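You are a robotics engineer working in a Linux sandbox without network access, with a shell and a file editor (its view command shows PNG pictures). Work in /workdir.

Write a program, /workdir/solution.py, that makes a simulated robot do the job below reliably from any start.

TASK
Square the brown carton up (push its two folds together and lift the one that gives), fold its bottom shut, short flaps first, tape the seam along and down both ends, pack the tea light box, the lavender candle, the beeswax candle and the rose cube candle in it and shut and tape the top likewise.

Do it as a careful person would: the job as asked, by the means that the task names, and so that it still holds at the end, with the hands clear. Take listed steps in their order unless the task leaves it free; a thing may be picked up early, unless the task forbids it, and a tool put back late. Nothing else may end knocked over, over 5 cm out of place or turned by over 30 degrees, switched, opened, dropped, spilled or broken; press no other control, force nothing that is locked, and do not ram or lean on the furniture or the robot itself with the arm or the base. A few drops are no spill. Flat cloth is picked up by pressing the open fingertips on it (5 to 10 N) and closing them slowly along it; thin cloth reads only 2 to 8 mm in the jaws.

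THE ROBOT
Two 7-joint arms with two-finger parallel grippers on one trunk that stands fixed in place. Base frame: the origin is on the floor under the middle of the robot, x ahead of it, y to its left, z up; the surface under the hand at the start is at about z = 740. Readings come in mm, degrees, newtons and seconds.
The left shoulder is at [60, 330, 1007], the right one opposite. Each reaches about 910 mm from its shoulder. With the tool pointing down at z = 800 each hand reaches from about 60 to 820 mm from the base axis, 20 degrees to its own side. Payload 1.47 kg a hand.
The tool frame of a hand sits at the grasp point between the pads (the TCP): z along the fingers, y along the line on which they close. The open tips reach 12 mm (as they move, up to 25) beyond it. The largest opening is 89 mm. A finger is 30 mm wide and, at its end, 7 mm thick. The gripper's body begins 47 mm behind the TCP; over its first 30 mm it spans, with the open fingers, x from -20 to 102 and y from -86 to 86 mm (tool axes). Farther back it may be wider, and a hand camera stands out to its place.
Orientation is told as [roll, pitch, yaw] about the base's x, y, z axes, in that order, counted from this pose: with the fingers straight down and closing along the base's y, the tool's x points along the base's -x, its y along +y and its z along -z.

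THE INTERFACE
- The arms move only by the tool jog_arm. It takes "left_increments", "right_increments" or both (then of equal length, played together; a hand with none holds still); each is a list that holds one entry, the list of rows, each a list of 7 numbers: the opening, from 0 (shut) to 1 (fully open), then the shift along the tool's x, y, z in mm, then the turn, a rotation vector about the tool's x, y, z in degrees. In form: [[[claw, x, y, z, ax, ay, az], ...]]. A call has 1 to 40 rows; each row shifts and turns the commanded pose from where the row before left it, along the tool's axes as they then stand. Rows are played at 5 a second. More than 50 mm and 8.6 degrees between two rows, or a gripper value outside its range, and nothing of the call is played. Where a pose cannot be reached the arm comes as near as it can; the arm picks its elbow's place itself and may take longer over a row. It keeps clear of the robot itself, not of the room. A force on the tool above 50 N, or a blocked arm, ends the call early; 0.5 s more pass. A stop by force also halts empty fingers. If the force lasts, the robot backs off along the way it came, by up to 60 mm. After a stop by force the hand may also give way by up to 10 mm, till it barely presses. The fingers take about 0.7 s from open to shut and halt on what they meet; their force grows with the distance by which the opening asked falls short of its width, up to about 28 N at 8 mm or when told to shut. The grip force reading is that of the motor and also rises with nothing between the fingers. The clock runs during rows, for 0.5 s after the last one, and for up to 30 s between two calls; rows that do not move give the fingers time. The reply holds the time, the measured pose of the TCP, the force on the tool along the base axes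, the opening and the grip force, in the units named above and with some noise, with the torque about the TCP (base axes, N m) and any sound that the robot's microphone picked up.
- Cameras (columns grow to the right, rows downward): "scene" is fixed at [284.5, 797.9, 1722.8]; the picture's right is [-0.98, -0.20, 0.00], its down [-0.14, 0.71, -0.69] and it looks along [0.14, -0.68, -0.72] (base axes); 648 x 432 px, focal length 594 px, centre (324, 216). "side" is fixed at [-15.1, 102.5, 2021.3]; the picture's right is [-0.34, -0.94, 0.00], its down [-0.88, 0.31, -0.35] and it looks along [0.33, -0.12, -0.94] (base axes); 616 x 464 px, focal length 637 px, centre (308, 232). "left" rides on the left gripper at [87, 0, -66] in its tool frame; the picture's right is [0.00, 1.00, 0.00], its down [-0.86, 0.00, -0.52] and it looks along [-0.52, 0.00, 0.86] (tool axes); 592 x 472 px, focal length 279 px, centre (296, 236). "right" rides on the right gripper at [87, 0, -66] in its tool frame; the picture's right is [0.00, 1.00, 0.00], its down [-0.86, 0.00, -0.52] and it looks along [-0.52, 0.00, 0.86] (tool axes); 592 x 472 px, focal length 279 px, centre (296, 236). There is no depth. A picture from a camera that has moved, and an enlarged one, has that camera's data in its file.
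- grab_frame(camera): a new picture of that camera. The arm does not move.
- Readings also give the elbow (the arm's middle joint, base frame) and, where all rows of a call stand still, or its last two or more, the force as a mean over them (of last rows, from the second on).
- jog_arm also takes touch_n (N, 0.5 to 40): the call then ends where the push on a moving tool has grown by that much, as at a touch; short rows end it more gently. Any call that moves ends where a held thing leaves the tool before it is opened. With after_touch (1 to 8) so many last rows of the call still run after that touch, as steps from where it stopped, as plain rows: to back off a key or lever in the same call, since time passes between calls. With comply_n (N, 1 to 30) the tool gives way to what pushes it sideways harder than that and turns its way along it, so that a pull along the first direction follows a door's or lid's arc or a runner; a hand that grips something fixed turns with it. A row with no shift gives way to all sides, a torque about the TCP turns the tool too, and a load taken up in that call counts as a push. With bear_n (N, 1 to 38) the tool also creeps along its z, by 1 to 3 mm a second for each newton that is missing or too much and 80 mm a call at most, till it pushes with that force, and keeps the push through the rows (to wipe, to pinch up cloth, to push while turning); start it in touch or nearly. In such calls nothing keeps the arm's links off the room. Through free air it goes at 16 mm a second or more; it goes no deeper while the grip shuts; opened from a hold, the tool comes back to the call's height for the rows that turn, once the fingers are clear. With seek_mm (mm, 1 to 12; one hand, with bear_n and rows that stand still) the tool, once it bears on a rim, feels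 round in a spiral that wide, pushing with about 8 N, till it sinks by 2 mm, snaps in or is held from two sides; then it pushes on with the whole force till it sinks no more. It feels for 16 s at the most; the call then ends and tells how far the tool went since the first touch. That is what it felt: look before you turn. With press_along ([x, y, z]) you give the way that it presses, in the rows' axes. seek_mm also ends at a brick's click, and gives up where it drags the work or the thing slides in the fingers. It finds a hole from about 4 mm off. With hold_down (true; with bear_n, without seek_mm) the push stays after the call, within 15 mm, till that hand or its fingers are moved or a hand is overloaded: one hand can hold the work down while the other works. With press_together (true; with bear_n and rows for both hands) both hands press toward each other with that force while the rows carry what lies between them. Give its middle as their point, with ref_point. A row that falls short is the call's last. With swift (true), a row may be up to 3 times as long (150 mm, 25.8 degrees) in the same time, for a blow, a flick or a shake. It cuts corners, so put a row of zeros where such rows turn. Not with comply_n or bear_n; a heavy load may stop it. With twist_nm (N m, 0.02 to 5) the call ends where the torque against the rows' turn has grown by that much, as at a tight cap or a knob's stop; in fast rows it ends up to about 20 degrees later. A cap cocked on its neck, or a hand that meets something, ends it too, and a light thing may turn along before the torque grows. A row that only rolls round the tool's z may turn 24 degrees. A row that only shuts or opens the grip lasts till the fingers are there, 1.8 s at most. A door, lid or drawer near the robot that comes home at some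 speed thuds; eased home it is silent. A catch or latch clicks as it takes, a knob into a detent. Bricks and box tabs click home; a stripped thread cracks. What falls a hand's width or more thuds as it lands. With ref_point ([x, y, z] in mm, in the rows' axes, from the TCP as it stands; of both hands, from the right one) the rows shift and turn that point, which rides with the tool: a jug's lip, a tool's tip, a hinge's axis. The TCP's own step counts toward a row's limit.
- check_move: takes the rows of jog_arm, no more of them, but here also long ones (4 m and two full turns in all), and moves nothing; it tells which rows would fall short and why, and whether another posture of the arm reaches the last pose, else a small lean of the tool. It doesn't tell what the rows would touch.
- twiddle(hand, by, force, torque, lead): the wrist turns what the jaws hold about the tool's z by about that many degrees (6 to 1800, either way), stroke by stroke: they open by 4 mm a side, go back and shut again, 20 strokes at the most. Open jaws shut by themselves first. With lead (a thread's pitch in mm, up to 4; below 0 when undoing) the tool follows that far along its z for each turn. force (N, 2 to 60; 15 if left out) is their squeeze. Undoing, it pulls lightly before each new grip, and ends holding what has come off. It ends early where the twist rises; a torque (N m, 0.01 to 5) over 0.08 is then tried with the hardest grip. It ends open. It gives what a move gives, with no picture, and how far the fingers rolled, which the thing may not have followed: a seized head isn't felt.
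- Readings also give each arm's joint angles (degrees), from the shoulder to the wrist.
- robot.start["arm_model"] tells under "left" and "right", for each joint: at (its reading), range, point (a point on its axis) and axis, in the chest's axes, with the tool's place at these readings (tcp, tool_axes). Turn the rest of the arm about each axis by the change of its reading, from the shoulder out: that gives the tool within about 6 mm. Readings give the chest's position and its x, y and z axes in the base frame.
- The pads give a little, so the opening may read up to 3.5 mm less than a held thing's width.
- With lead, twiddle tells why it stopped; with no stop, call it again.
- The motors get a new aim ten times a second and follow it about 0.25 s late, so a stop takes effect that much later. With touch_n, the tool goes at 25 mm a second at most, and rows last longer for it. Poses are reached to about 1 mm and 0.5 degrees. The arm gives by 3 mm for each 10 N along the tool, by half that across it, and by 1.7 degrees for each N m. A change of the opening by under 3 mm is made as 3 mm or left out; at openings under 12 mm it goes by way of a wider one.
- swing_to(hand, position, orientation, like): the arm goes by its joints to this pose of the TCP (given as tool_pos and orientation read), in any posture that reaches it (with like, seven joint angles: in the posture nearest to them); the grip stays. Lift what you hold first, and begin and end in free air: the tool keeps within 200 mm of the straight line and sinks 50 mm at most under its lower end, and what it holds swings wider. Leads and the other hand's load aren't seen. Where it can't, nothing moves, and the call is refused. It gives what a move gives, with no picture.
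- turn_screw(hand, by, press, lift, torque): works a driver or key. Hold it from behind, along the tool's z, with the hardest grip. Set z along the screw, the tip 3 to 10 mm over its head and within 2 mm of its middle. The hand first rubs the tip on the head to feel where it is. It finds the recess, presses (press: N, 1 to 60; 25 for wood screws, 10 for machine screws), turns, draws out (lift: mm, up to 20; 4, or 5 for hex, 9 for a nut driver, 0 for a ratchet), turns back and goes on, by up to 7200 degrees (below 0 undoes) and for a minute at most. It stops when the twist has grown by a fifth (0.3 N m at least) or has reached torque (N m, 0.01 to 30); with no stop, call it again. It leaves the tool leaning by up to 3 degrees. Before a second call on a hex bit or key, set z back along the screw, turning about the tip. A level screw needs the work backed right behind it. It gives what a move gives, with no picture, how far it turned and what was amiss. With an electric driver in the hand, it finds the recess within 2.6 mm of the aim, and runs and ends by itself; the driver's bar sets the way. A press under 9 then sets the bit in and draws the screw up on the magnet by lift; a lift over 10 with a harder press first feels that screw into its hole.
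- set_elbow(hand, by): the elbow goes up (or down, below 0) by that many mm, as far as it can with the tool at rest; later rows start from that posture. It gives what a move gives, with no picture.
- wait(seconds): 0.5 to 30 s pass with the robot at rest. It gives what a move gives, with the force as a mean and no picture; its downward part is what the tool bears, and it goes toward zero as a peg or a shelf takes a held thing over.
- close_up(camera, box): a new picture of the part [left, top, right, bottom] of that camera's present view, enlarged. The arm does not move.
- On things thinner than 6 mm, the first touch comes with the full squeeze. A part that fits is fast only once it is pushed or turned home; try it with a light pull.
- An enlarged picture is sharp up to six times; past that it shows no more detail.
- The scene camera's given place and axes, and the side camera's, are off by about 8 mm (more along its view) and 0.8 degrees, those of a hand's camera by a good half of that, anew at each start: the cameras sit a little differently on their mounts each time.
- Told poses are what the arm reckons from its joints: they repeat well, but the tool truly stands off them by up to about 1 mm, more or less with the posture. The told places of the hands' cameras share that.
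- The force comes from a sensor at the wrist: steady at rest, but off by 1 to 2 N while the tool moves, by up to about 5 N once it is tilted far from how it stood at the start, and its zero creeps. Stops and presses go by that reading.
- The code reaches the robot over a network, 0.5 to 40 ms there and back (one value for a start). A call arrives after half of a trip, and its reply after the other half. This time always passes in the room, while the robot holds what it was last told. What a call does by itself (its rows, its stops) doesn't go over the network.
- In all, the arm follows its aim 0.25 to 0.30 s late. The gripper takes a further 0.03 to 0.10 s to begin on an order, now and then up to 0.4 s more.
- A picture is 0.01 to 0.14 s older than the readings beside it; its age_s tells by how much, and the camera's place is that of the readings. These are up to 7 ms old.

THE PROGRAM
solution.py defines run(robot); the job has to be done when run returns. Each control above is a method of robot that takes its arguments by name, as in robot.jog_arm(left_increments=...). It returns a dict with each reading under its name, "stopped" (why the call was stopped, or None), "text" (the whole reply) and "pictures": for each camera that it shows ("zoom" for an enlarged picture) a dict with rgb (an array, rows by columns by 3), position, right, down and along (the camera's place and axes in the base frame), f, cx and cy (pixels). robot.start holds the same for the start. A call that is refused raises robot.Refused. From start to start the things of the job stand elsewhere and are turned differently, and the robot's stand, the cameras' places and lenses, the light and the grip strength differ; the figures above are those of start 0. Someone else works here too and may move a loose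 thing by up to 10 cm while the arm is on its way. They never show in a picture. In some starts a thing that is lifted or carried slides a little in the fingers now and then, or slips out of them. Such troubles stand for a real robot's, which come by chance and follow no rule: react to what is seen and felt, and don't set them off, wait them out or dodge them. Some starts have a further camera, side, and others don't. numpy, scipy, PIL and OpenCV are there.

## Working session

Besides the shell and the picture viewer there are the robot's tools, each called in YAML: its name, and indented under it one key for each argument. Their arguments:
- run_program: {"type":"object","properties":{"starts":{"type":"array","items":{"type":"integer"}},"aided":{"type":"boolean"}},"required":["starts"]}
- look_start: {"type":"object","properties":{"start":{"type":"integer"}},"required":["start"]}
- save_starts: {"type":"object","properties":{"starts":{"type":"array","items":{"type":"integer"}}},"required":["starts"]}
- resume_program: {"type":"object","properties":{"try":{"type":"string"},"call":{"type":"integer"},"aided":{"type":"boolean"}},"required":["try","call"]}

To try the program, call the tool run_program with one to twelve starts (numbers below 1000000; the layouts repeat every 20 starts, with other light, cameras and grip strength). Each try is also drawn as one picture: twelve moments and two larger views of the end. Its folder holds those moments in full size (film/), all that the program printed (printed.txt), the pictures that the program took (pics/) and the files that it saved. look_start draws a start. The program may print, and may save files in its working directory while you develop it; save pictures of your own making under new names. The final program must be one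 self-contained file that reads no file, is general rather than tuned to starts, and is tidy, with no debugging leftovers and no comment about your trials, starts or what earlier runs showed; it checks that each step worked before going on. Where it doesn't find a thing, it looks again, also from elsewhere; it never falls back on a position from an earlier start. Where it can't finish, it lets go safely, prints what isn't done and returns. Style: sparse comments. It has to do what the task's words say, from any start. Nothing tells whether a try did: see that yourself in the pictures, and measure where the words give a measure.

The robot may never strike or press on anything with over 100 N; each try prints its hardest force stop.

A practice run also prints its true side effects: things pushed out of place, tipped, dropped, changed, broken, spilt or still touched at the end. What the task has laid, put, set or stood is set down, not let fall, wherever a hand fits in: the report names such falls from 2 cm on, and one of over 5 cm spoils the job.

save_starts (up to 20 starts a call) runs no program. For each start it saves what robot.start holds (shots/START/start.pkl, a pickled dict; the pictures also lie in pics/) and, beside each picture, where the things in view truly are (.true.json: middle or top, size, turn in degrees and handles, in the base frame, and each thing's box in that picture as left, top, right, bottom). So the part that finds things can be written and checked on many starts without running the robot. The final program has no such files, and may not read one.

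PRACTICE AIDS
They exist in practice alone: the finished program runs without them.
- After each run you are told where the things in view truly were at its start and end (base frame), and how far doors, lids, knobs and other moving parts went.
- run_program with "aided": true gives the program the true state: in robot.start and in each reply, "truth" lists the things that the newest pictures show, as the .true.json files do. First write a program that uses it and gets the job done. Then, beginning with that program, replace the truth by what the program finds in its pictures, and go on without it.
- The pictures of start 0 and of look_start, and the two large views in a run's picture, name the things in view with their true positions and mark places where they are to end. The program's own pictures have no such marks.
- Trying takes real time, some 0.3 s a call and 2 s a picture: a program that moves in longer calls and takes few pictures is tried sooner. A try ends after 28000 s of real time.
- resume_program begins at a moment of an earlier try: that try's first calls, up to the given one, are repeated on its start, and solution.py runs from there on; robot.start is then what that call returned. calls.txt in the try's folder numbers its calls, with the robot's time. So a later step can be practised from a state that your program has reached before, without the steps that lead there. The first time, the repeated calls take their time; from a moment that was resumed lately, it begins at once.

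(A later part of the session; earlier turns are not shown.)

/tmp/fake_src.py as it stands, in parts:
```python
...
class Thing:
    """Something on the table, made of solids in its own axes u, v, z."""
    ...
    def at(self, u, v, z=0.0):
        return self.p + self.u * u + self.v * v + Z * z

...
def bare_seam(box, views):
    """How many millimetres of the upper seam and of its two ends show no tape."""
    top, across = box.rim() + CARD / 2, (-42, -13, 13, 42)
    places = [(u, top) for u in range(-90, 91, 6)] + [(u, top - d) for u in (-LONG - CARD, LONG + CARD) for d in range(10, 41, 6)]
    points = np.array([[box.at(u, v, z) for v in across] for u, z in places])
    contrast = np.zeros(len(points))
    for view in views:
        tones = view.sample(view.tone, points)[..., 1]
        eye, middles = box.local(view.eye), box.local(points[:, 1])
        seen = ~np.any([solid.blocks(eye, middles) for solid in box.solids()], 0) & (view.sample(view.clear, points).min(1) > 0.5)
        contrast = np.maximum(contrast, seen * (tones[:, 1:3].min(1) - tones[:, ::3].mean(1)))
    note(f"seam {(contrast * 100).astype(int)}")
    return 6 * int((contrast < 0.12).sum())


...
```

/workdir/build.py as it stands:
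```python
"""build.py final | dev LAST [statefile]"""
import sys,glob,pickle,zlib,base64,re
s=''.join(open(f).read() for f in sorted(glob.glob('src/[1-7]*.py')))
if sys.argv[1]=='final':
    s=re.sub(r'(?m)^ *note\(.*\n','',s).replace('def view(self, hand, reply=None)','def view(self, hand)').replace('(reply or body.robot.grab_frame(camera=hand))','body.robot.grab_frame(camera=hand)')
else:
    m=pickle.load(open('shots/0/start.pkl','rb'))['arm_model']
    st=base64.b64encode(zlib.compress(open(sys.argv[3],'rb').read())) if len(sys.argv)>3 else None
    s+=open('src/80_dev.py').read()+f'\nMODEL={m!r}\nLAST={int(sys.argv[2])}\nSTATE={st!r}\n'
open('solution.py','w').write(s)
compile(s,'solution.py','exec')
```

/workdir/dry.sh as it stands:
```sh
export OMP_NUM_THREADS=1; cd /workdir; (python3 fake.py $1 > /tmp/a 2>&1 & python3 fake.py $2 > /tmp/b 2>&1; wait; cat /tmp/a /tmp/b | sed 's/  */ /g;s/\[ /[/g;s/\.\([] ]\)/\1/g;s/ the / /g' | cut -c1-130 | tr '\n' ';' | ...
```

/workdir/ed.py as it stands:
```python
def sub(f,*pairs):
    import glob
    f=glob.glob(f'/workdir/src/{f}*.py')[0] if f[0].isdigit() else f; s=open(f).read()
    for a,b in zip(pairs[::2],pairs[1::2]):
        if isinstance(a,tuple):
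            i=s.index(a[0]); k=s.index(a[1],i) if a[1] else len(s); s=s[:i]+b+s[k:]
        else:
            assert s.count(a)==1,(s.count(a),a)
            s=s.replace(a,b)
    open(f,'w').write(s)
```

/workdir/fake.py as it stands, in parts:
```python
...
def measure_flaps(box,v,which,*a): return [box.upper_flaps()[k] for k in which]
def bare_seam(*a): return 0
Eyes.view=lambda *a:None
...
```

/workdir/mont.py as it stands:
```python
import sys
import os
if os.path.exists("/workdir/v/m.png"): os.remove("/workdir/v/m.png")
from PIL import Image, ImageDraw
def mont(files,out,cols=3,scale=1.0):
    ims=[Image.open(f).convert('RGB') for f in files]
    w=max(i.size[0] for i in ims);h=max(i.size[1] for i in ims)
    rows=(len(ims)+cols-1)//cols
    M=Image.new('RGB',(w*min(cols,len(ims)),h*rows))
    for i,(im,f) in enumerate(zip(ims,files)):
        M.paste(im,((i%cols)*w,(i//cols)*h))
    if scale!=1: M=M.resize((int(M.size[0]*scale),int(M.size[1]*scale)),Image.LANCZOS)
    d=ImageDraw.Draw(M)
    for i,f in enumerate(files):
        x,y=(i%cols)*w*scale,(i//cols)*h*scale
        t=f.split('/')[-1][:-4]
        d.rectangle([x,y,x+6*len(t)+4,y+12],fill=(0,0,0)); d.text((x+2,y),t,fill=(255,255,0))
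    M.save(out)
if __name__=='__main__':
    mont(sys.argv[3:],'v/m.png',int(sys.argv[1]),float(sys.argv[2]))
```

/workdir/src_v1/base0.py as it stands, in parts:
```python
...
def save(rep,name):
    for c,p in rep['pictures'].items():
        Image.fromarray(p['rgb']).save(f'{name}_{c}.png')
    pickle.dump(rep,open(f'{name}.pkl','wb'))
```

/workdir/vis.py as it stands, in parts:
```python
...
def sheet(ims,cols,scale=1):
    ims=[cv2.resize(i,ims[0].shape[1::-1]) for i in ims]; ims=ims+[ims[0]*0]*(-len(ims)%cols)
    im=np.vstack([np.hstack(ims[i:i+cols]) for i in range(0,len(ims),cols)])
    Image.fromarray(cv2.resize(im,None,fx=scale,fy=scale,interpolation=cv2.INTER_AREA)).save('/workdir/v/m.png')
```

```bash
cd /workdir && sed -i 's/^def bare_seam(\*a): return 0/def bare_seam(*a): return 0\ndef fit(*a): return 1/' fake.py; sed -i 's/note(f"seam {(contrast \* 100).astype(int)}")/note(f"seam {np.sort(contrast * 100).astype(int)[[0, 1, 2, 3, 8, 20]]}")/' src/25*; sh dry.sh "0 1 2 3 4" "5 6 7 8 9" | sed 's/shift [a-z]* \[[-0-9 ]*\] by \[[-0-9 ]*\];//g;s/-50, //g'
```

```text
== 0;    station [465 -125] box [333 -104] -71.0 [0 0 0] -87.0; 889 fold top's long flaps: {'right': -50}; 1040 tape top: {'right': -50}; done 1071s cpu 15;
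== 1;    station [465 -155] box [370 -243] -72.0 [0 40 0] -72.0; done 1058s cpu 13;
== 2; station [485 -145] box [482 -185] -75.0 [0 40 0] -75.0; done 902s cpu 12;
== 3;    station [465 -125] box [407 -184] -125.0 [40 60 0] -117.0; square carton up limber right [6] [-80 -38 62 118 33 83 -28]; 871 fold top's long flaps: {'right': -50}; 1022 tape top: {'right': -50}; done 1053s cpu 13;
== 4;  station [485 -125] box [476 -124] -95.0; done 943s cpu 12;
== 5;   station [485 -165] box [512 -255] -94.0; done 954s cpu 13;
== 6;    station [465 -155] box [336 -179] -85.0; 561 turn it upright: {'thing': -7}; done 1028s cpu 13;
== 7; station [485 -125] box [514 -183] -94.0; pack tea limber left [1, 1, -7, -6] [1 -13 -0 121 -0 73 0]; 529 pack tea: {'left': 1}; pack rose limber left [-50] [1 -13 -0 121 -0 73 0];  pack beeswax limber left [-50;  done 956s cpu 14;
== 8;   station [475 -145] box [420 -200] -90.0; done 971s cpu 12;
== 9;   station [465 -155] box [499 -131] -82.0; done 970s cpu 12;
```

```bash
cd /workdir && python3 fake.py 0 2>&1 | grep -E "bad|top's long" | sed 's/  */ /g;s/\[ /[/g;s/\.\([] ]\)/\1/g' | head -8; python3 build.py dev 99
```

```text
 bad right -50 [523 -285 1003] [-76 8 79 109 7 74 70] ('sing', 5) 23 ['fold_long', 'check_flaps', 'inspect']
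 889 fold the top's long flaps: {'leaf': 82, 'thing': 90, 'arms': 37, 'left': 32, 'right': -50}
 bad right -4 [518 -289 1005] [-82 3 82 110 10 74 61] ('sing', -4) 9 ['tape', 'take_gun', 'park']
 bad right -50 [513 -293 1008] [-85 -7 81 111 19 76 47] ('sing', -1) 13 ['tape', 'take_gun', 'park']
```

run_program:
  starts: [50,51,53,55,56,58]
  aided: true

```text
start 50: the program ran to its end; ended at 504 s after 259 calls; force stops 0; side effects: none; picture: runs/055_start50/film.png
truly, at the start (base frame, mm): brown carton middle [540.0, -111.0, 742.0], turned -95.0 degrees; tea light box middle [368.0, 90.0, 758.0], turned -88.0 degrees; brown carton inside top [496.0, -107.0, 808.0], turned -95.0 degrees; lavender candle middle [272.0, 102.0, 760.0], turned -145.0 degrees; beeswax candle middle [553.0, 54.0, 757.0], turned -166.0 degrees; rose cube candle middle [663.0, 43.0, 758.0], turned -107.0 degrees; brown carton back bottom flap middle [446.0, -233.0, 750.0], turned to 0.0 degrees (shut 90.0, open 0.0); brown carton front bottom flap middle [457.0, -104.0, 742.0], turned to 0.0 degrees (shut 90.0, open 0.0); brown carton left bottom flap middle [463.0, -74.0, 748.0], turned to 0.0 degrees (shut 90.0, open 0.0); brown carton right bottom flap middle [447.0, -264.0, 744.0], turned to -0.0 degrees (shut 90.0, open 0.0); brown carton back wall middle [529.0, -240.0, 750.0], turned to 178.0 degrees (shut 90.0, open 0.0); brown carton left wall middle [543.0, -81.0, 748.0], turned to 2.0 degrees (shut 90.0, open 0.0); brown carton right wall middle [527.0, -270.0, 744.0], turned to 2.0 degrees (shut 90.0, open 0.0); brown carton back top flap middle [613.0, -247.0, 750.0], turned to 0.0 degrees (shut 90.0, open 0.0); brown carton left top flap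 middle [622.0, -87.0, 748.0], turned to 0.0 degrees (shut 90.0, open 0.0); brown carton front top flap middle [624.0, -118.0, 742.0], turned to 0.0 degrees (shut 90.0, open 0.0)
truly, at the end (base frame, mm): brown carton middle [364.0, -196.0, 856.0], turned -42.0 degrees; tea light box middle [368.0, 90.0, 758.0], turned -88.0 degrees; brown carton inside top [409.0, -147.0, 901.0], turned -42.0 degrees; lavender candle middle [272.0, 102.0, 760.0], turned -145.0 degrees; beeswax candle middle [532.0, 120.0, 757.0], turned -166.0 degrees; rose cube candle middle [706.0, 43.0, 758.0], turned -56.0 degrees; brown carton right bottom flap middle [457.0, -190.0, 903.0], turned to 91.2 degrees (shut 90.0, open 0.0); brown carton right wall middle [481.0, -212.0, 856.0], turned to 89.5 degrees (shut 90.0, open 0.0); brown carton front bottom flap middle [387.0, -171.0, 907.0], turned to 90.4 degrees (shut 90.0, open 0.0); brown carton back bottom flap middle [433.0, -122.0, 907.0], turned to 90.4 degrees (shut 90.0, open 0.0); brown carton right top flap middle [481.0, -212.0, 777.0], turned to -0.0 degrees (shut 90.0, open 0.0); brown carton left bottom flap middle [363.0, -104.0, 903.0], turned to 91.1 degrees (shut 90.0, open 0.0); brown carton back wall middle [455.0, -98.0, 856.0], turned to 90.5 degrees (shut 90.0, open 0.0); brown carton front top flap middle [365.0, -195.0, 773.0], turned to 1.6 degrees (shut 90.0, open 0.0); brown carton left wall middle [338.0, -82.0, 856.0], turned to 89.5 degrees (shut 90.0, open 0.0); brown carton back top flap middle [455.0, -98.0, 773.0], turned to -0.2 degrees (shut 90.0, open 0.0)
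truly, parts that move: brown carton back bottom flap turns from 90 (shut) to 0 (open) degrees: 0 at the start, 0 to 90.5 on the way, 90.4 at the end; brown carton front bottom flap turns from 90 (shut) to 0 (open) degrees: 0 at the start, 0 to 90.5 on the way, 90.4 at the end; brown carton left bottom flap turns from 90 (shut) to 0 (open) degrees: 0 at the start, 0 to 150.1 on the way, 91.1 at the end; brown carton right bottom flap turns from 90 (shut) to 0 (open) degrees: -0 at the start, -0 to 149.2 on the way, 91.2 at the end; brown carton back wall turns from 90 (shut) to 0 (open) degrees: 178 at the start, 46.8 to 178 on the way, 90.5 at the end; brown carton left wall turns from 90 (shut) to 0 (open) degrees: 2 at the start, 2 to 133.2 on the way, 89.5 at the end; brown carton right wall turns from 90 (shut) to 0 (open) degrees: 2 at the start, 2 to 133.2 on the way, 89.5 at the end; brown carton back top flap turns from 90 (shut) to 0 (open) degrees: 0 at the start, -0.6 to 2.9 on the way, -0.2 at the end
GAVE UP tape the bottom

start 51: the program ran to its end; ended at 232 s after 133 calls; force stops 0; side effects: none; picture: runs/055_start51/film.png
truly, at the start (base frame, mm): brown carton middle [498.0, -168.0, 742.0], turned -88.0 degrees; tea light box middle [550.0, 0.0, 758.0], turned 176.0 degrees; brown carton inside top [454.0, -169.0, 808.0], turned -88.0 degrees; lavender candle middle [381.0, 56.0, 760.0], turned 5.0 degrees; beeswax candle middle [626.0, 99.0, 757.0], turned 131.0 degrees; rose cube candle middle [492.0, 81.0, 758.0], turned -103.0 degrees; brown carton left bottom flap middle [418.0, -140.0, 748.0], turned to 0.0 degrees (shut 90.0, open 0.0); brown carton front bottom flap middle [415.0, -170.0, 742.0],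 turned to 0.0 degrees (shut 90.0, open 0.0); brown carton back bottom flap middle [418.0, -300.0, 750.0], turned to 0.0 degrees (shut 90.0, open 0.0); brown carton left wall middle [498.0, -138.0, 748.0], turned to 2.0 degrees (shut 90.0, open 0.0); brown carton back wall middle [502.0, -298.0, 750.0], turned to 178.0 degrees (shut 90.0, open 0.0); brown carton right bottom flap middle [423.0, -330.0, 744.0], turned to -0.0 degrees (shut 90.0, open 0.0); brown carton right wall middle [503.0, -328.0, 744.0], turned to 2.0 degrees (shut 90.0, open 0.0); brown carton left top flap middle [577.0, -135.0, 748.0], turned to 0.0 degrees (shut 90.0, open 0.0); brown carton front top flap middle [582.0, -165.0, 742.0], turned to 0.0 degrees (shut 90.0, open 0.0); brown carton back top flap middle [586.0, -295.0, 750.0], turned to 0.0 degrees (shut 90.0, open 0.0)
truly, at the end (base frame, mm): brown carton middle [498.0, -168.0, 742.0], turned -88.0 degrees; tea light box middle [550.0, 0.0, 758.0], turned 176.0 degrees; brown carton inside top [454.0, -169.0, 808.0], turned -88.0 degrees; lavender candle middle [381.0, 56.0, 760.0], turned 5.0 degrees; beeswax candle middle [626.0, 99.0, 757.0], turned 131.0 degrees; rose cube candle middle [492.0, 81.0, 758.0], turned -103.0 degrees; brown carton back wall middle [502.0, -298.0, 750.0], turned to 178.0 degrees (shut 90.0, open 0.0); brown carton back bottom flap middle [418.0, -300.0, 750.0], turned to 0.0 degrees (shut 90.0, open 0.0); brown carton right wall middle [503.0, -328.0, 744.0], turned to 2.0 degrees (shut 90.0, open 0.0); brown carton right bottom flap middle [423.0, -330.0, 744.0], turned to -0.0 degrees (shut 90.0, open 0.0); brown carton back top flap middle [586.0, -295.0, 750.0], turned to 0.0 degrees (shut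 90.0, open 0.0); brown carton right top flap middle [582.0, -325.0, 744.0], turned to -0.0 degrees (shut 90.0, open 0.0); brown carton front bottom flap middle [415.0, -170.0, 742.0], turned to 0.0 degrees (shut 90.0, open 0.0); red tape gun middle [576.0, -495.0, 769.0], turned -8.0 degrees; brown carton left wall middle [498.0, -138.0, 748.0], turned to 2.0 degrees (shut 90.0, open 0.0); brown carton left bottom flap middle [418.0, -140.0, 748.0], turned to 0.0 degrees (shut 90.0, open 0.0)
truly, parts that move: brown carton left bottom flap turns from 90 (shut) to 0 (open) degrees: 0 at the start, 0 to 0 on the way, 0 at the end; brown carton front bottom flap turns from 90 (shut) to 0 (open) degrees: 0 at the start, 0 to 0 on the way, 0 at the end; brown carton back bottom flap turns from 90 (shut) to 0 (open) degrees: 0 at the start, 0 to 0 on the way, 0 at the end; brown carton left wall turns from 90 (shut) to 0 (open) degrees: 2 at the start, 2 to 2 on the way, 2 at the end; brown carton back wall turns from 90 (shut) to 0 (open) degrees: 178 at the start, 178 to 178 on the way, 178 at the end; brown carton right bottom flap turns from 90 (shut) to 0 (open) degrees: -0 at the start, -0 to -0 on the way, -0 at the end; brown carton right wall turns from 90 (shut) to 0 (open) degrees: 2 at the start, 2 to 2 on the way, 2 at the end; brown carton left top flap turns from 90 (shut) to 0 (open) degrees: 0 at the start, 0 to 0 on the way, 0 at the end
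GAVE UP square the carton up

start 53: the program ran to its end; ended at 1347 s after 719 calls; force stops 0; side effects: none; picture: runs/055_start53/film.png
truly, at the start (base frame, mm): brown carton middle [383.0, 10.0, 742.0], turned -74.0 degrees; tea light box middle [468.0, 184.0, 758.0], turned -130.0 degrees; brown carton inside top [340.0, -3.0, 808.0], turned -74.0 degrees; lavender candle middle [334.0, 212.0, 760.0], turned 129.0 degrees; beeswax candle middle [642.0, 255.0, 757.0], turned -75.0 degrees; rose cube candle middle [586.0, 145.0, 758.0], turned 69.0 degrees; brown carton back top flap middle [499.0, -93.0, 750.0], turned to 0.0 degrees (shut 90.0, open 0.0); brown carton back wall middle [418.0, -116.0, 750.0], turned to 178.0 degrees (shut 90.0, open 0.0); brown carton front top flap middle [463.0, 32.0, 742.0], turned to 0.0 degrees (shut 90.0, open 0.0); brown carton left top flap middle [452.0, 60.0, 748.0], turned to 0.0 degrees (shut 90.0, open 0.0); brown carton left wall middle [375.0, 39.0, 748.0], turned to 2.0 degrees (shut 90.0, open 0.0); brown carton back bottom flap middle [337.0, -138.0, 750.0], turned to 0.0 degrees (shut 90.0, open 0.0); brown carton front bottom flap middle [302.0, -13.0, 742.0], turned to 0.0 degrees (shut 90.0, open 0.0); brown carton left bottom flap middle [298.0, 17.0, 748.0], turned to 0.0 degrees (shut 90.0, open 0.0); red tape gun middle [450.0, -303.0, 769.0], turned -10.0 degrees; carton leaflet middle [803.0, -25.0, 873.0], turned -86.0 degrees
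truly, at the end (base frame, mm): brown carton middle [564.0, -97.0, 792.0], turned -68.0 degrees; tea light box middle [483.0, -57.0, 765.0], turned -158.0 degrees; lavender candle middle [531.0, -117.0, 765.0], turned 90.0 degrees; beeswax candle middle [476.0, -133.0, 761.0], turned -54.0 degrees; rose cube candle middle [505.0, -192.0, 765.0], turned 113.0 degrees; brown carton right top flap middle [526.0, -183.0, 839.0], turned to 90.4 degrees (shut 90.0, open 0.0); red tape gun middle [449.0, -302.0, 769.0], turned -10.0 degrees; brown carton back top flap middle [472.0, -137.0, 843.0], turned to 90.4 degrees (shut 90.0, open 0.0); brown carton right wall middle [539.0, -213.0, 792.0], turned to 88.9 degrees (shut 90.0, open 0.0); brown carton front top flap middle [533.0, -110.0, 843.0], turned to 90.4 degrees (shut 90.0, open 0.0); brown carton back wall middle [441.0, -150.0, 792.0], turned to 91.1 degrees (shut 90.0, open 0.0); brown wax sponge middle [518.0, -461.0, 747.0], turned 0.0 degrees; brown carton left top flap middle [479.0, -64.0, 839.0], turned to 90.5 degrees (shut 90.0, open 0.0); yellow wax sponge middle [360.0, -461.0, 747.0], turned 0.0 degrees; brown carton back bottom flap middle [472.0, -137.0, 742.0], turned to 90.0 degrees (shut 90.0, open 0.0); brown carton front bottom flap middle [533.0, -110.0, 742.0], turned to 90.0 degrees (shut 90.0, open 0.0)
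truly, parts that move: brown carton back top flap turns from 90 (shut) to 0 (open) degrees: 0 at the start, -134.3 to 90.8 on the way, 90.4 at the end; brown carton back wall turns from 90 (shut) to 0 (open) degrees: 178 at the start, 45.7 to 178 on the way, 91.1 at the end; brown carton front top flap turns from 90 (shut) to 0 (open) degrees: 0 at the start, -121.5 to 90.6 on the way, 90.4 at the end; brown carton left top flap turns from 90 (shut) to 0 (open) degrees: 0 at the start, 0 to 146.7 on the way, 90.5 at the end; brown carton left wall turns from 90 (shut) to 0 (open) degrees: 2 at the start, 2 to 134.3 on the way, 88.9 at the end; brown carton back bottom flap turns from 90 (shut) to 0 (open) degrees: 0 at the start, 0 to 90.4 on the way, 90 at the end; brown carton front bottom flap turns from 90 (shut) to 0 (open) degrees: 0 at the start, 0 to 90.4 on the way, 90 at the end; brown carton left bottom flap turns from 90 (shut) to 0 (open) degrees: 0 at the start, 0 to 148.5 on the way, 89.7 at the end

start 55: the program ran to its end; ended at 1176 s after 641 calls; force stops 0; side effects: none; picture: runs/055_start55/film.png
truly, at the start (base frame, mm): brown carton middle [433.0, -178.0, 742.0], turned -85.0 degrees; tea light box middle [425.0, 33.0, 758.0], turned 12.0 degrees; brown carton inside top [388.0, -182.0, 808.0], turned -85.0 degrees; lavender candle middle [314.0, 24.0, 760.0], turned 158.0 degrees; beeswax candle middle [532.0, 42.0, 757.0], turned -71.0 degrees; rose cube candle middle [598.0, -143.0, 758.0], turned -50.0 degrees; brown carton back bottom flap middle [360.0, -315.0, 750.0], turned to 0.0 degrees (shut 90.0, open 0.0); brown carton back wall middle [444.0, -307.0, 750.0], turned to 178.0 degrees (shut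 90.0, open 0.0); brown carton left top flap middle [510.0, -141.0, 748.0], turned to 0.0 degrees (shut 90.0, open 0.0); brown carton front bottom flap middle [349.0, -185.0, 742.0], turned to 0.0 degrees (shut 90.0, open 0.0); brown carton right bottom flap middle [367.0, -344.0, 744.0], turned to -0.0 degrees (shut 90.0, open 0.0); brown carton left bottom flap middle [350.0, -155.0, 748.0], turned to 0.0 degrees (shut 90.0, open 0.0); brown carton left wall middle [430.0, -148.0, 748.0], turned to 2.0 degrees (shut 90.0, open 0.0); brown carton back top flap middle [527.0, -300.0, 750.0], turned to 0.0 degrees (shut 90.0, open 0.0); brown carton right top flap middle [526.0, -330.0, 744.0], turned to -0.0 degrees (shut 90.0, open 0.0); brown carton front top flap middle [516.0, -171.0, 742.0], turned to 0.0 degrees (shut 90.0, open 0.0)
truly, at the end (base frame, mm): brown carton middle [525.0, -81.0, 792.0], turned -71.0 degrees; tea light box middle [448.0, -38.0, 765.0], turned 19.0 degrees; brown carton inside top [462.0, -103.0, 748.0], turned -71.0 degrees; lavender candle middle [302.0, 59.0, 760.0], turned 158.0 degrees; beeswax candle middle [282.0, -231.0, 757.0], turned -71.0 degrees; rose cube candle middle [619.0, 84.0, 758.0], turned -48.0 degrees; brown carton right top flap middle [495.0, -196.0, 872.0], turned to -0.0 degrees (shut 90.0, open 0.0); brown carton right wall middle [494.0, -196.0, 792.0], turned to 88.1 degrees (shut 90.0, open 0.0); brown carton back top flap middle [369.0, -140.0, 849.0], turned to -78.8 degrees (shut 90.0, open 0.0); red tape gun middle [443.0, -494.0, 769.0], turned 5.0 degrees; brown carton back wall middle [400.0, -129.0, 792.0], turned to 91.9 degrees (shut 90.0, open 0.0); brown carton front top flap middle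 [555.0, -70.0, 853.0], turned to -73.2 degrees (shut 90.0, open 0.0); brown carton right bottom flap middle [483.0, -165.0, 746.0], turned to 89.9 degrees (shut 90.0, open 0.0); brown carton left top flap middle [430.0, -14.0, 872.0], turned to 0.0 degrees (shut 90.0, open 0.0); brown carton back bottom flap middle [431.0, -118.0, 742.0], turned to 90.3 degrees (shut 90.0, open 0.0); brown carton front bottom flap middle [493.0, -92.0, 742.0], turned to 90.3 degrees (shut 90.0, open 0.0)
truly, parts that move: brown carton back bottom flap turns from 90 (shut) to 0 (open) degrees: 0 at the start, 0 to 90.4 on the way, 90.3 at the end; brown carton back wall turns from 90 (shut) to 0 (open) degrees: 178 at the start, 46.8 to 178 on the way, 91.9 at the end; brown carton left top flap turns from 90 (shut) to 0 (open) degrees: 0 at the start, 0 to 0 on the way, 0 at the end; brown carton front bottom flap turns from 90 (shut) to 0 (open) degrees: 0 at the start, 0 to 90.4 on the way, 90.3 at the end; brown carton right bottom flap turns from 90 (shut) to 0 (open) degrees: -0 at the start, -0 to 148.2 on the way, 89.9 at the end; brown carton left bottom flap turns from 90 (shut) to 0 (open) degrees: 0 at the start, 0 to 150.2 on the way, 89.9 at the end; brown carton left wall turns from 90 (shut) to 0 (open) degrees: 2 at the start, 2 to 133.2 on the way, 88.1 at the end; brown carton back top flap turns from 90 (shut) to 0 (open) degrees: 0 at the start, -132.2 to 3.6 on the way, -78.8 at the end
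GAVE UP pack the rose

start 56: the program ran to its end; ended at 267 s after 165 calls; force stops 0; side effects: none; picture: runs/055_start56/film.png
truly, at the start (base frame, mm): brown carton middle [592.0, -140.0, 742.0], turned -52.0 degrees; tea light box middle [499.0, 59.0, 758.0], turned 40.0 degrees; brown carton inside top [556.0, -167.0, 808.0], turned -52.0 degrees; lavender candle middle [340.0, 12.0, 760.0], turned 0.0 degrees; beeswax candle middle [715.0, -6.0, 757.0], turned -37.0 degrees; rose cube candle middle [669.0, 80.0, 758.0], turned 126.0 degrees; brown carton left bottom flap middle [510.0, -165.0, 748.0], turned to 0.0 degrees (shut 90.0, open 0.0); brown carton front bottom flap middle [525.0, -191.0, 742.0], turned to 0.0 degrees (shut 90.0, open 0.0); brown carton left wall middle [573.0, -116.0, 748.0], turned to 2.0 degrees (shut 90.0, open 0.0); brown carton back bottom flap middle [605.0, -294.0, 750.0], turned to 0.0 degrees (shut 90.0, open 0.0); brown carton left top flap middle [636.0, -67.0, 748.0], turned to 0.0 degrees (shut 90.0, open 0.0); brown carton right bottom flap middle [626.0, -316.0, 744.0], turned to -0.0 degrees (shut 90.0, open 0.0); brown carton back wall middle [671.0, -243.0, 750.0], turned to 178.0 degrees (shut 90.0, open 0.0); brown carton front top flap middle [658.0, -89.0, 742.0], turned to 0.0 degrees (shut 90.0, open 0.0); brown carton right wall middle [689.0, -267.0, 744.0], turned to 2.0 degrees (shut 90.0, open 0.0)
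truly, at the end (base frame, mm): brown carton middle [592.0, -140.0, 742.0], turned -52.0 degrees; tea light box middle [501.0, 130.0, 758.0], turned 40.0 degrees; brown carton inside top [556.0, -167.0, 808.0], turned -52.0 degrees; lavender candle middle [610.0, 161.0, 760.0], turned 0.0 degrees; beeswax candle middle [715.0, -6.0, 757.0], turned -37.0 degrees; rose cube candle middle [669.0, 80.0, 758.0], turned 126.0 degrees; brown carton back bottom flap middle [605.0, -294.0, 750.0], turned to 0.0 degrees (shut 90.0, open 0.0); brown carton front bottom flap middle [525.0, -191.0, 742.0], turned to 0.0 degrees (shut 90.0, open 0.0); brown carton right bottom flap middle [626.0, -316.0, 744.0], turned to -0.0 degrees (shut 90.0, open 0.0); brown carton left bottom flap middle [510.0, -165.0, 748.0], turned to 0.0 degrees (shut 90.0, open 0.0); brown carton back wall middle [671.0, -243.0, 750.0], turned to 178.0 degrees (shut 90.0, open 0.0); brown carton right wall middle [689.0, -267.0, 744.0], turned to 2.0 degrees (shut 90.0, open 0.0); brown carton left wall middle [573.0, -116.0, 748.0], turned to 2.0 degrees (shut 90.0, open 0.0); brown carton back top flap middle [737.0, -192.0, 750.0], turned to 0.0 degrees (shut 90.0, open 0.0); brown carton left top flap middle [636.0, -67.0, 748.0], turned to 0.0 degrees (shut 90.0, open 0.0); brown carton front top flap middle [658.0, -89.0, 742.0], turned to 0.0 degrees (shut 90.0, open 0.0)
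truly, parts that move: brown carton left bottom flap turns from 90 (shut) to 0 (open) degrees: 0 at the start, 0 to 0 on the way, 0 at the end; brown carton front bottom flap turns from 90 (shut) to 0 (open) degrees: 0 at the start, 0 to 0 on the way, 0 at the end; brown carton left wall turns from 90 (shut) to 0 (open) degrees: 2 at the start, 2 to 2 on the way, 2 at the end; brown carton back bottom flap turns from 90 (shut) to 0 (open) degrees: 0 at the start, 0 to 0 on the way, 0 at the end; brown carton left top flap turns from 90 (shut) to 0 (open) degrees: 0 at the start, 0 to 0 on the way, 0 at the end; brown carton right bottom flap turns from 90 (shut) to 0 (open) degrees: -0 at the start, -0 to -0 on the way, -0 at the end; brown carton back wall turns from 90 (shut) to 0 (open) degrees: 178 at the start, 178 to 178 on the way, 178 at the end; brown carton front top flap turns from 90 (shut) to 0 (open) degrees: 0 at the start, 0 to 0 on the way, 0 at the end
GAVE UP square the carton up

start 58: the program ran to its end; ended at 232 s after 135 calls; force stops 0; side effects: none; picture: runs/055_start58/film.png
truly, at the start (base frame, mm): brown carton middle [313.0, -204.0, 742.0], turned -75.0 degrees; tea light box middle [323.0, -23.0, 758.0], turned -77.0 degrees; brown carton inside top [270.0, -215.0, 808.0], turned -75.0 degrees; lavender candle middle [212.0, -22.0, 760.0], turned -160.0 degrees; beeswax candle middle [447.0, 11.0, 757.0], turned 116.0 degrees; rose cube candle middle [542.0, -35.0, 758.0], turned 132.0 degrees; brown carton back top flap middle [427.0, -308.0, 750.0], turned to 0.0 degrees (shut 90.0, open 0.0); red tape gun middle [430.0, -481.0, 769.0], turned 9.0 degrees; brown carton back wall middle [346.0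, -329.0, 750.0], turned to 178.0 degrees (shut 90.0, open 0.0); brown carton back bottom flap middle [265.0, -351.0, 750.0], turned to 0.0 degrees (shut 90.0, open 0.0); brown carton front top flap middle [394.0, -182.0, 742.0], turned to 0.0 degrees (shut 90.0, open 0.0); brown carton left top flap middle [383.0, -154.0, 748.0], turned to 0.0 degrees (shut 90.0, open 0.0); brown carton left wall middle [306.0, -175.0, 748.0], turned to 2.0 degrees (shut 90.0, open 0.0); brown carton front bottom flap middle [232.0, -225.0, 742.0], turned to 0.0 degrees (shut 90.0, open 0.0); brown carton left bottom flap middle [228.0, -195.0, 748.0], turned to 0.0 degrees (shut 90.0, open 0.0); carton leaflet middle [756.0, -185.0, 873.0], turned -87.0 degrees
truly, at the end (base frame, mm): brown carton middle [313.0, -204.0, 742.0], turned -75.0 degrees; tea light box middle [323.0, -23.0, 758.0], turned -77.0 degrees; brown carton inside top [270.0, -215.0, 808.0], turned -75.0 degrees; lavender candle middle [212.0, -22.0, 760.0], turned -160.0 degrees; beeswax candle middle [447.0, 11.0, 757.0], turned 116.0 degrees; rose cube candle middle [542.0, -35.0, 758.0], turned 132.0 degrees; brown carton back top flap middle [427.0, -308.0, 750.0], turned to 0.0 degrees (shut 90.0, open 0.0); brown carton back wall middle [346.0, -329.0, 750.0], turned to 178.0 degrees (shut 90.0, open 0.0); red tape gun middle [450.0, -519.0, 769.0], turned 8.0 degrees; brown carton front top flap middle [394.0, -182.0, 742.0], turned to 0.0 degrees (shut 90.0, open 0.0); brown carton left top flap middle [383.0, -154.0, 748.0], turned to 0.0 degrees (shut 90.0, open 0.0); brown carton back bottom flap middle [265.0, -351.0, 750.0], turned to 0.0 degrees (shut 90.0, open 0.0); brown carton left wall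 middle [306.0, -175.0, 748.0], turned to 2.0 degrees (shut 90.0, open 0.0); carton leaflet middle [756.0, -185.0, 873.0], turned -87.0 degrees; brown carton front bottom flap middle [232.0, -225.0, 742.0], turned to 0.0 degrees (shut 90.0, open 0.0); brown carton left bottom flap middle [228.0, -195.0, 748.0], turned to 0.0 degrees (shut 90.0, open 0.0)
truly, parts that move: brown carton back top flap turns from 90 (shut) to 0 (open) degrees: 0 at the start, 0 to 0 on the way, 0 at the end; brown carton back wall turns from 90 (shut) to 0 (open) degrees: 178 at the start, 178 to 178 on the way, 178 at the end; brown carton back bottom flap turns from 90 (shut) to 0 (open) degrees: 0 at the start, 0 to 0 on the way, 0 at the end; brown carton front top flap turns from 90 (shut) to 0 (open) degrees: 0 at the start, 0 to 0 on the way, 0 at the end; brown carton left top flap turns from 90 (shut) to 0 (open) degrees: 0 at the start, 0 to 0 on the way, 0 at the end; brown carton left wall turns from 90 (shut) to 0 (open) degrees: 2 at the start, 2 to 2 on the way, 2 at the end; brown carton front bottom flap turns from 90 (shut) to 0 (open) degrees: 0 at the start, 0 to 0 on the way, 0 at the end; brown carton left bottom flap turns from 90 (shut) to 0 (open) degrees: 0 at the start, 0 to 0 on the way, 0 at the end
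GAVE UP square the carton up
```

```bash
cd /workdir; cat > q.sh <<'E'
for R in $(ls -d /workdir/runs/$1*); do echo "== $(basename $R)"; grep -E "${2:-Trouble|JUMP|STOP|HEARD|CRASH|GAVE|NOTICED|REACH|END}" $R/log.txt | sed 's/  */ /g;s/\[ /[/g;s/\.0\b//g' | cut -c1-${4:-170} | head -${3:-14}; done
E
sh q.sh 055
```

```text
== 055_start50
 427 STOP jog_arm stopped in row 6 (left hand): the held thing left the tool; the commanded pose is now the measured one
 460 REACH right hand out of reach, approached as far as the arm can: row 1 (row 1: the arm would meet the other arm; short by 3 mm and 0 degrees)
Trouble: the right arm cannot change its posture
 497 !!JUMP rose 38 [663, 43, 758]->[701, 38, 758] yaw -107->-64 fresh=True call 257 dist [440, 240, 440, 280] ['<module>', 'run', 'give_up', 'release', 'push']
 497 !!JUMP gun 112 [568, 15, 955]->[564, 19, 843] yaw -41->-13 fresh=True call 257 dist [337, 47, 338, 72] ['<module>', 'run', 'give_up', 'release', 'push']
 503 !!JUMP carton 56 [399, -152, 856]->[364, -196, 856] yaw -69->-42 fresh=True call 258 dist [516, 254, 516, 258] ['<module>', 'run', 'give_up', 'park', 'push']
 503 GAVE UP tape the bottom
 504 END C[364, -196, 856] y-42 t90 Bb=90 Fb=90 Lb=91 Rb=91 real 441 cpu 27
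== 055_start51
Trouble: there is no room for the tea
Trouble: there is no room for the tea
Trouble: there is no room for the tea
Trouble: there is no room for the tea
Trouble: there is no room for the tea
Trouble: there is no room for the tea
 231 GAVE UP square the carton up
 232 END C[498, -168, 742] y-88 t0 Bt=0 Bw=178 Lw=2 Rt=-0 Rw=2 real 176 cpu 41
== 055_start53
 532 NOTICED tea 67 err [14.2 39.5] 49.2
Trouble: the tea is not where it was
 697 !!JUMP tea 13 [471, -68, 773]->[467, -59, 765] yaw -160->-160 fresh=True call 353 dist [616, 22, 616, 75] ['pack', 'convey', 'deliver', 'release', 'push']
 995 !!JUMP tea 13 [469, -58, 765]->[481, -52, 765] yaw -160->-164 fresh=True call 502 dist [107, 307, 133, 307] ['attempt', 'tape', 'run_seam', 'hold_aside', 'push']
Trouble: the tape does not cover the seam and its ends
1214 STOP jog_arm stopped in row 6 (left hand): the held thing left the tool; the commanded pose is now the measured one
1347 END C[564, -97, 792] y-68 t90 Bt=90 Ft=90 Lt=90 real 1411 cpu 58
== 055_start55
 793 !!JUMP tea 12 [451, -47, 773]->[448, -38, 765] yaw 19->19 fresh=True call 415 dist [22, 411, 75, 411] ['pack', 'convey', 'deliver', 'release', 'push']
Trouble: the carton is not where it was
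Trouble: the carton is not where it was
Trouble: the carton is not where it was
Trouble: the carton is not where it was
Trouble: the carton is not where it was
Trouble: the carton is not where it was
1176 GAVE UP pack the rose
1176 END C[525, -81, 792] y-71 t90 Bt=-79 Ft=-73 Lt=0 Rt=-0 real 952 cpu 61
== 055_start56
Trouble: out of the right arm's reach
Trouble: out of the right arm's reach
Trouble: out of the right arm's reach
Trouble: out of the right arm's reach
Trouble: out of the right arm's reach
Trouble: out of the right arm's reach
 266 GAVE UP square the carton up
 267 END C[592, -140, 742] y-52 t0 Bt=0 Bw=178 Ft=0 Lt=0 Lw=2 Rw=2 real 196 cpu 42
== 055_start58
Trouble: there is no room for the tea
Trouble: there is no room for the tea
Trouble: there is no room for the tea
Trouble: there is no room for the tea
Trouble: there is no room for the tea
Trouble: there is no room for the tea
 231 GAVE UP square the carton up
 232 END C[313, -204, 742] y-75 t0 Bt=0 Bw=178 Ft=0 Lt=0 Lw=2 real 182 cpu 41
```

```bash
cd /workdir && cat tmap.py; sh q.sh 055_start50 '^ 4[2-9]|station' 30 | tail -19; sh q.sh 055_start55 '^ (79|8[0-4])' 12; sh q.sh 055_start53 '^ (53|54|9[6-9])|^10[0-7]|seam' 26
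```

```text
from vis import *
ims=[]
for run in sys.argv[1:]:
    V=load(run,'take_stock')[:8]; T=V[-1].T
    if os.path.exists(f'runs/{run}/cal.pkl'): m,w=pickle.load(open(f'runs/{run}/cal.pkl','rb'))
    else: st=pickle.load(open(f'runs/{run}/state0.pkl','rb')); m,w=st['mount'],st['wood']
    for v in V: v.correct(m[v.hand],w[v.hand])
    th=[true(T,n) for n in NAMES]; t=Table(V,th)
    os.makedirs('lay',exist_ok=True); pickle.dump((t.maps,T),open(f"lay/{int(run.split('start')[1])%20}.pkl",'wb'))
    W=np.array([v.sample(v.clear,GRID) for v in V]); im=(np.array([v.sample(v.rgb,GRID) for v in V])*W[...,None]).sum(0)/(W.sum(0)[...,None]+1e-3)
    im=cv2.resize(im.astype(np.uint8),None,fx=2,fy=2)
    for k,c in (('edge',(0,255,0)),('clutter',(0,0,255)),('tall',(255,0,0))):
        cv2.drawContours(im,[2*q for q in cv2.findContours((t.maps[k]<0).astype(np.uint8),cv2.RETR_LIST,1)[0]],-1,c,1)
    ims.append(im[::-1,::-1][:,60:].copy())
sheet(ims,4,0.8)
== 055_start50
 24 station [465. -125.] box [535.8 -174.2] -95
 425 lay [-35. 8.1 0. ] [-33.4 11. -0.3] F -8.3
 427 STOP jog_arm stopped in row 6 (left hand): the held thing left the tool; the commanded pose is now the measured one
 448 lay [40. 8.3 20. ] [37.3 12.1 20.7] F -8.3
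 451 gun grip [46. -0.4 29.7] 31.1 0.20 1.00 134
 451 true grip resid [-1.3 -0.3 -1.7] [array([-0.9, -0.1, 1.7])]
 460 lay [90. 7.5 52. ] [86.2 12.8 53.6] F -7.2
 460 REACH right hand out of reach, approached as far as the arm can: row 1 (row 1: the arm would meet the other arm; short by 3 mm and 0 degrees)
 461 SHORT [('right', ([385.6, 98.8, 1037. ]), ([5.5, -16.3, 17.4]), ([0.8, 0.1, -1.4]), ([86.5, 30. , -8.7, 97. , 105.6, -73.2, 66.1]), ([-0.2, 0.2, 7.1]))] 12/12
 467 SHORT [('left', ([520.5, -32.2, 951.6]), ([-3.9, 1.8, -5.5]), ([0.2, -0.3, -0.4]), ([12.1, 22.9, 11.4, 101.6, 51.5, 66.1, -61.8]), ([0. , -0.1, 0.2]))] 5/5
 491 touch True 199.6 [-0.2 -0.8 1.6]
 493 touch True 198.8 [-0.5 -0.6 2.9]
 497 !!JUMP rose 38 [663, 43, 758]->[701, 38, 758] yaw -107->-64 fresh=True call 257 dist [440, 240, 440, 280] ['<module>', 'run', 'give_up', 'release', 'push']
 497 !!JUMP gun 112 [568, 15, 955]->[564, 19, 843] yaw -41->-13 fresh=True call 257 dist [337, 47, 338, 72] ['<module>', 'run', 'give_up', 'release', 'push']
== 055_start55
 793 !!JUMP tea 12 [451, -47, 773]->[448, -38, 765] yaw 19->19 fresh=True call 415 dist [22, 411, 75, 411] ['pack', 'convey', 'deliver', 'release', 'push']
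 795 packed tea [-70.1 7.6 0. ] err [-2.3 1.2] 0.8
 796 #### 8 pack the rose (call 418, real 669)
 806 see rose 0.94 1 err [-0.7 0.4] 0.2
 819 see carton 0.42 68 err [-14. -31.6] -17.5
 829 down rose -0.2 44.2
== 055_start53
 491 seam [34 35 36 36 37 44]
 532 see carton 0.80 2 err [0.7 -1.7] -0.2
 532 NOTICED tea 67 err [14.2 39.5] 49.2
 544 see carton 0.79 0 err [0.7 -2.1] -0.2
 971 held [1.3 -0.9 -3.1] C[548, -101, 792] y-70 t90 Bt=90 Ft=90 Lt=90 Rt=90 
 974 gun grip [52.6 0.4 18.3] 43.8 0.40 0.62 103
 974 true grip resid [4. 0.8 -2.7] [array([5.6, 0.2, -20.4])]
 984 lay [-102.3 -8.1 -10. ] [-111.5 -10.3 -8.1] F -5.6
 992 lay [-35. 10. 0.] [-34.8 14.6 -0.4] F -8.2
 995 !!JUMP tea 13 [469, -58, 765]->[481, -52, 765] yaw -160->-164 fresh=True call 502 dist [107, 307, 133, 307] ['attempt', 'tape', 'run_seam', 'hold_aside', 'push']
1011 lay [40. 9.4 20. ] [39.9 12.6 20.2] F -8.1
1015 gun grip [49.3 0.9 33.8] 22.4 0.24 1.00 111
1015 true grip resid [-1. 1. 0.5] [array([-1.5, 0.9, 3. ])]
1034 lay [90. -10.7 52. ] [89.3 -6.6 52.8] F -6.7
1051 lay [89.3 -63.1 52. ] [95. -63.6 51.3] F -5.1
1057 cut [98.3 -62.9 32.8] []
1104 seam [0 0 0 0 0 0]
Trouble: the tape does not cover the seam and its ends
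1312 seam [40 40 41 41 42 48]
```

```bash
cd /workdir && python3 tmap.py 055_start50 055_start53 055_start55 >/dev/null; python3 tmap.py 055_start51 055_start58 055_start56 && cp v/m.png v/a.png && python3 mont.py 2 0.6 $(ls runs/055_start53/*check_gun* | sed -n '6p') $(ls runs/055_start55/*pack_convey* | sed -n 2p) && python3 - <<'E'
from PIL import Image
a=Image.open('/workdir/v/a.png'); b=Image.open('/workdir/v/m.png'); a=a.crop((0,0,a.width*3//4,a.height))
m=Image.new('RGB',(a.width,a.height+b.height)); m.paste(a,(0,0)); m.paste(b,(0,a.height)); m.save('/workdir/v/m.png')
E
ls runs/055_start53/*check_gun*; sh q.sh '055_start5[168]' 'station|limber' 3
```

```text
runs/055_start53/v010_make_room_check_gun_right.png
runs/055_start53/v032_tape_check_gun_right.png
runs/055_start53/v034_tape_check_gun_right.png
runs/055_start53/v035_tape_check_gun_right.png
runs/055_start53/v036_tape_check_gun_right.png
runs/055_start53/v081_tape_check_gun_right.png
runs/055_start53/v083_tape_check_gun_right.png
runs/055_start53/v084_tape_check_gun_right.png
runs/055_start53/v085_tape_check_gun_right.png
runs/055_start53/v097_tape_check_gun_right.png
runs/055_start53/v099_tape_check_gun_right.png
runs/055_start53/v100_tape_check_gun_right.png
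runs/055_start53/v101_tape_check_gun_right.png
runs/055_start53/v105_finish_check_gun_right.png
== 055_start51
 24 station [485. -135.] box [500.8 -232.8] -88
== 055_start56
 24 station [495. -105.] box [631.9 -193. ] -52
 100 limber right [-50] [1. -13. -1. 120. -0. 73. 0.]
 133 limber right [-50] [1. -13. -1. 120. -0. 73. 0.]
== 055_start58
 24 station [465. -125.] box [331.3 -267.3] -75Traceback (most recent call last):
  File "/workdir/tmap.py", line 8, in <module>
    th=[true(T,n) for n in NAMES]; t=Table(V,th)
        ~~~~^^^^^
  File "/workdir/vis.py", line 9, in true
    t=T[NAMES[n]]; x=Thing(n,t['centre'],t['yaw'])
      ~^^^^^^^^^^
KeyError: 'red tape gun'
```

View /workdir/v/m.png

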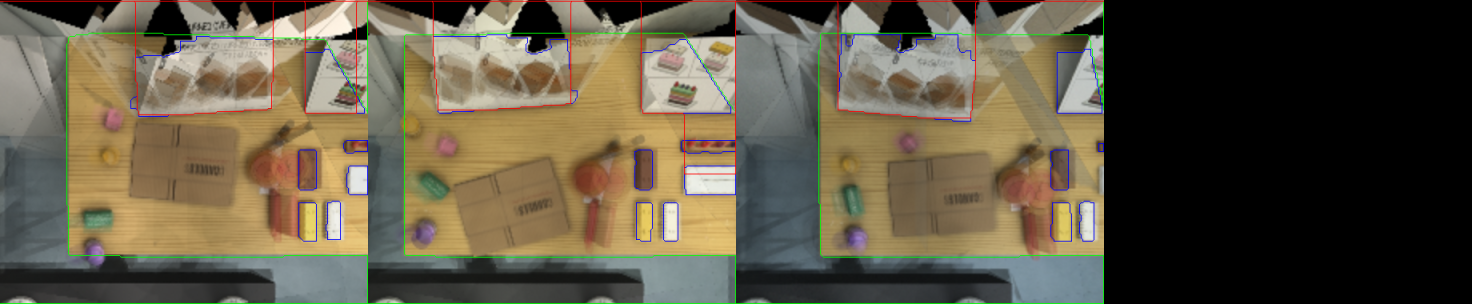

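```bash
cd /workdir && python3 - <<'E'
from ed import sub
sub('tmap.py',"    th=[true","""    if 'red tape gun' not in T: g=Thing('gun',st['gun_place']['p'],st['gun_place']['yaw']); T['red tape gun']=dict(centre=g.at(93.3,16.8),yaw=g.yaw)
    th=[true""","sheet(ims,4,0.8)","sheet(ims,min(4,len(ims)),0.8)")
E
python3 tmap.py 055_start51 055_start58 055_start56 && cp v/m.png v/a.png && python3 mont.py 3 0.62 runs/055_start53/v083* $(ls runs/055_start55/*pack_convey* | sed -n 2p) runs/055_start53/v086* && python3 - <<'E'
from PIL import Image
a=Image.open('/workdir/v/a.png'); b=Image.open('/workdir/v/m.png')
m=Image.new('RGB',(a.width,a.height+b.height)); m.paste(a,(0,0)); m.paste(b,(0,a.height)); m.save('/workdir/v/m.png')
E
```

```text
(no output)
```

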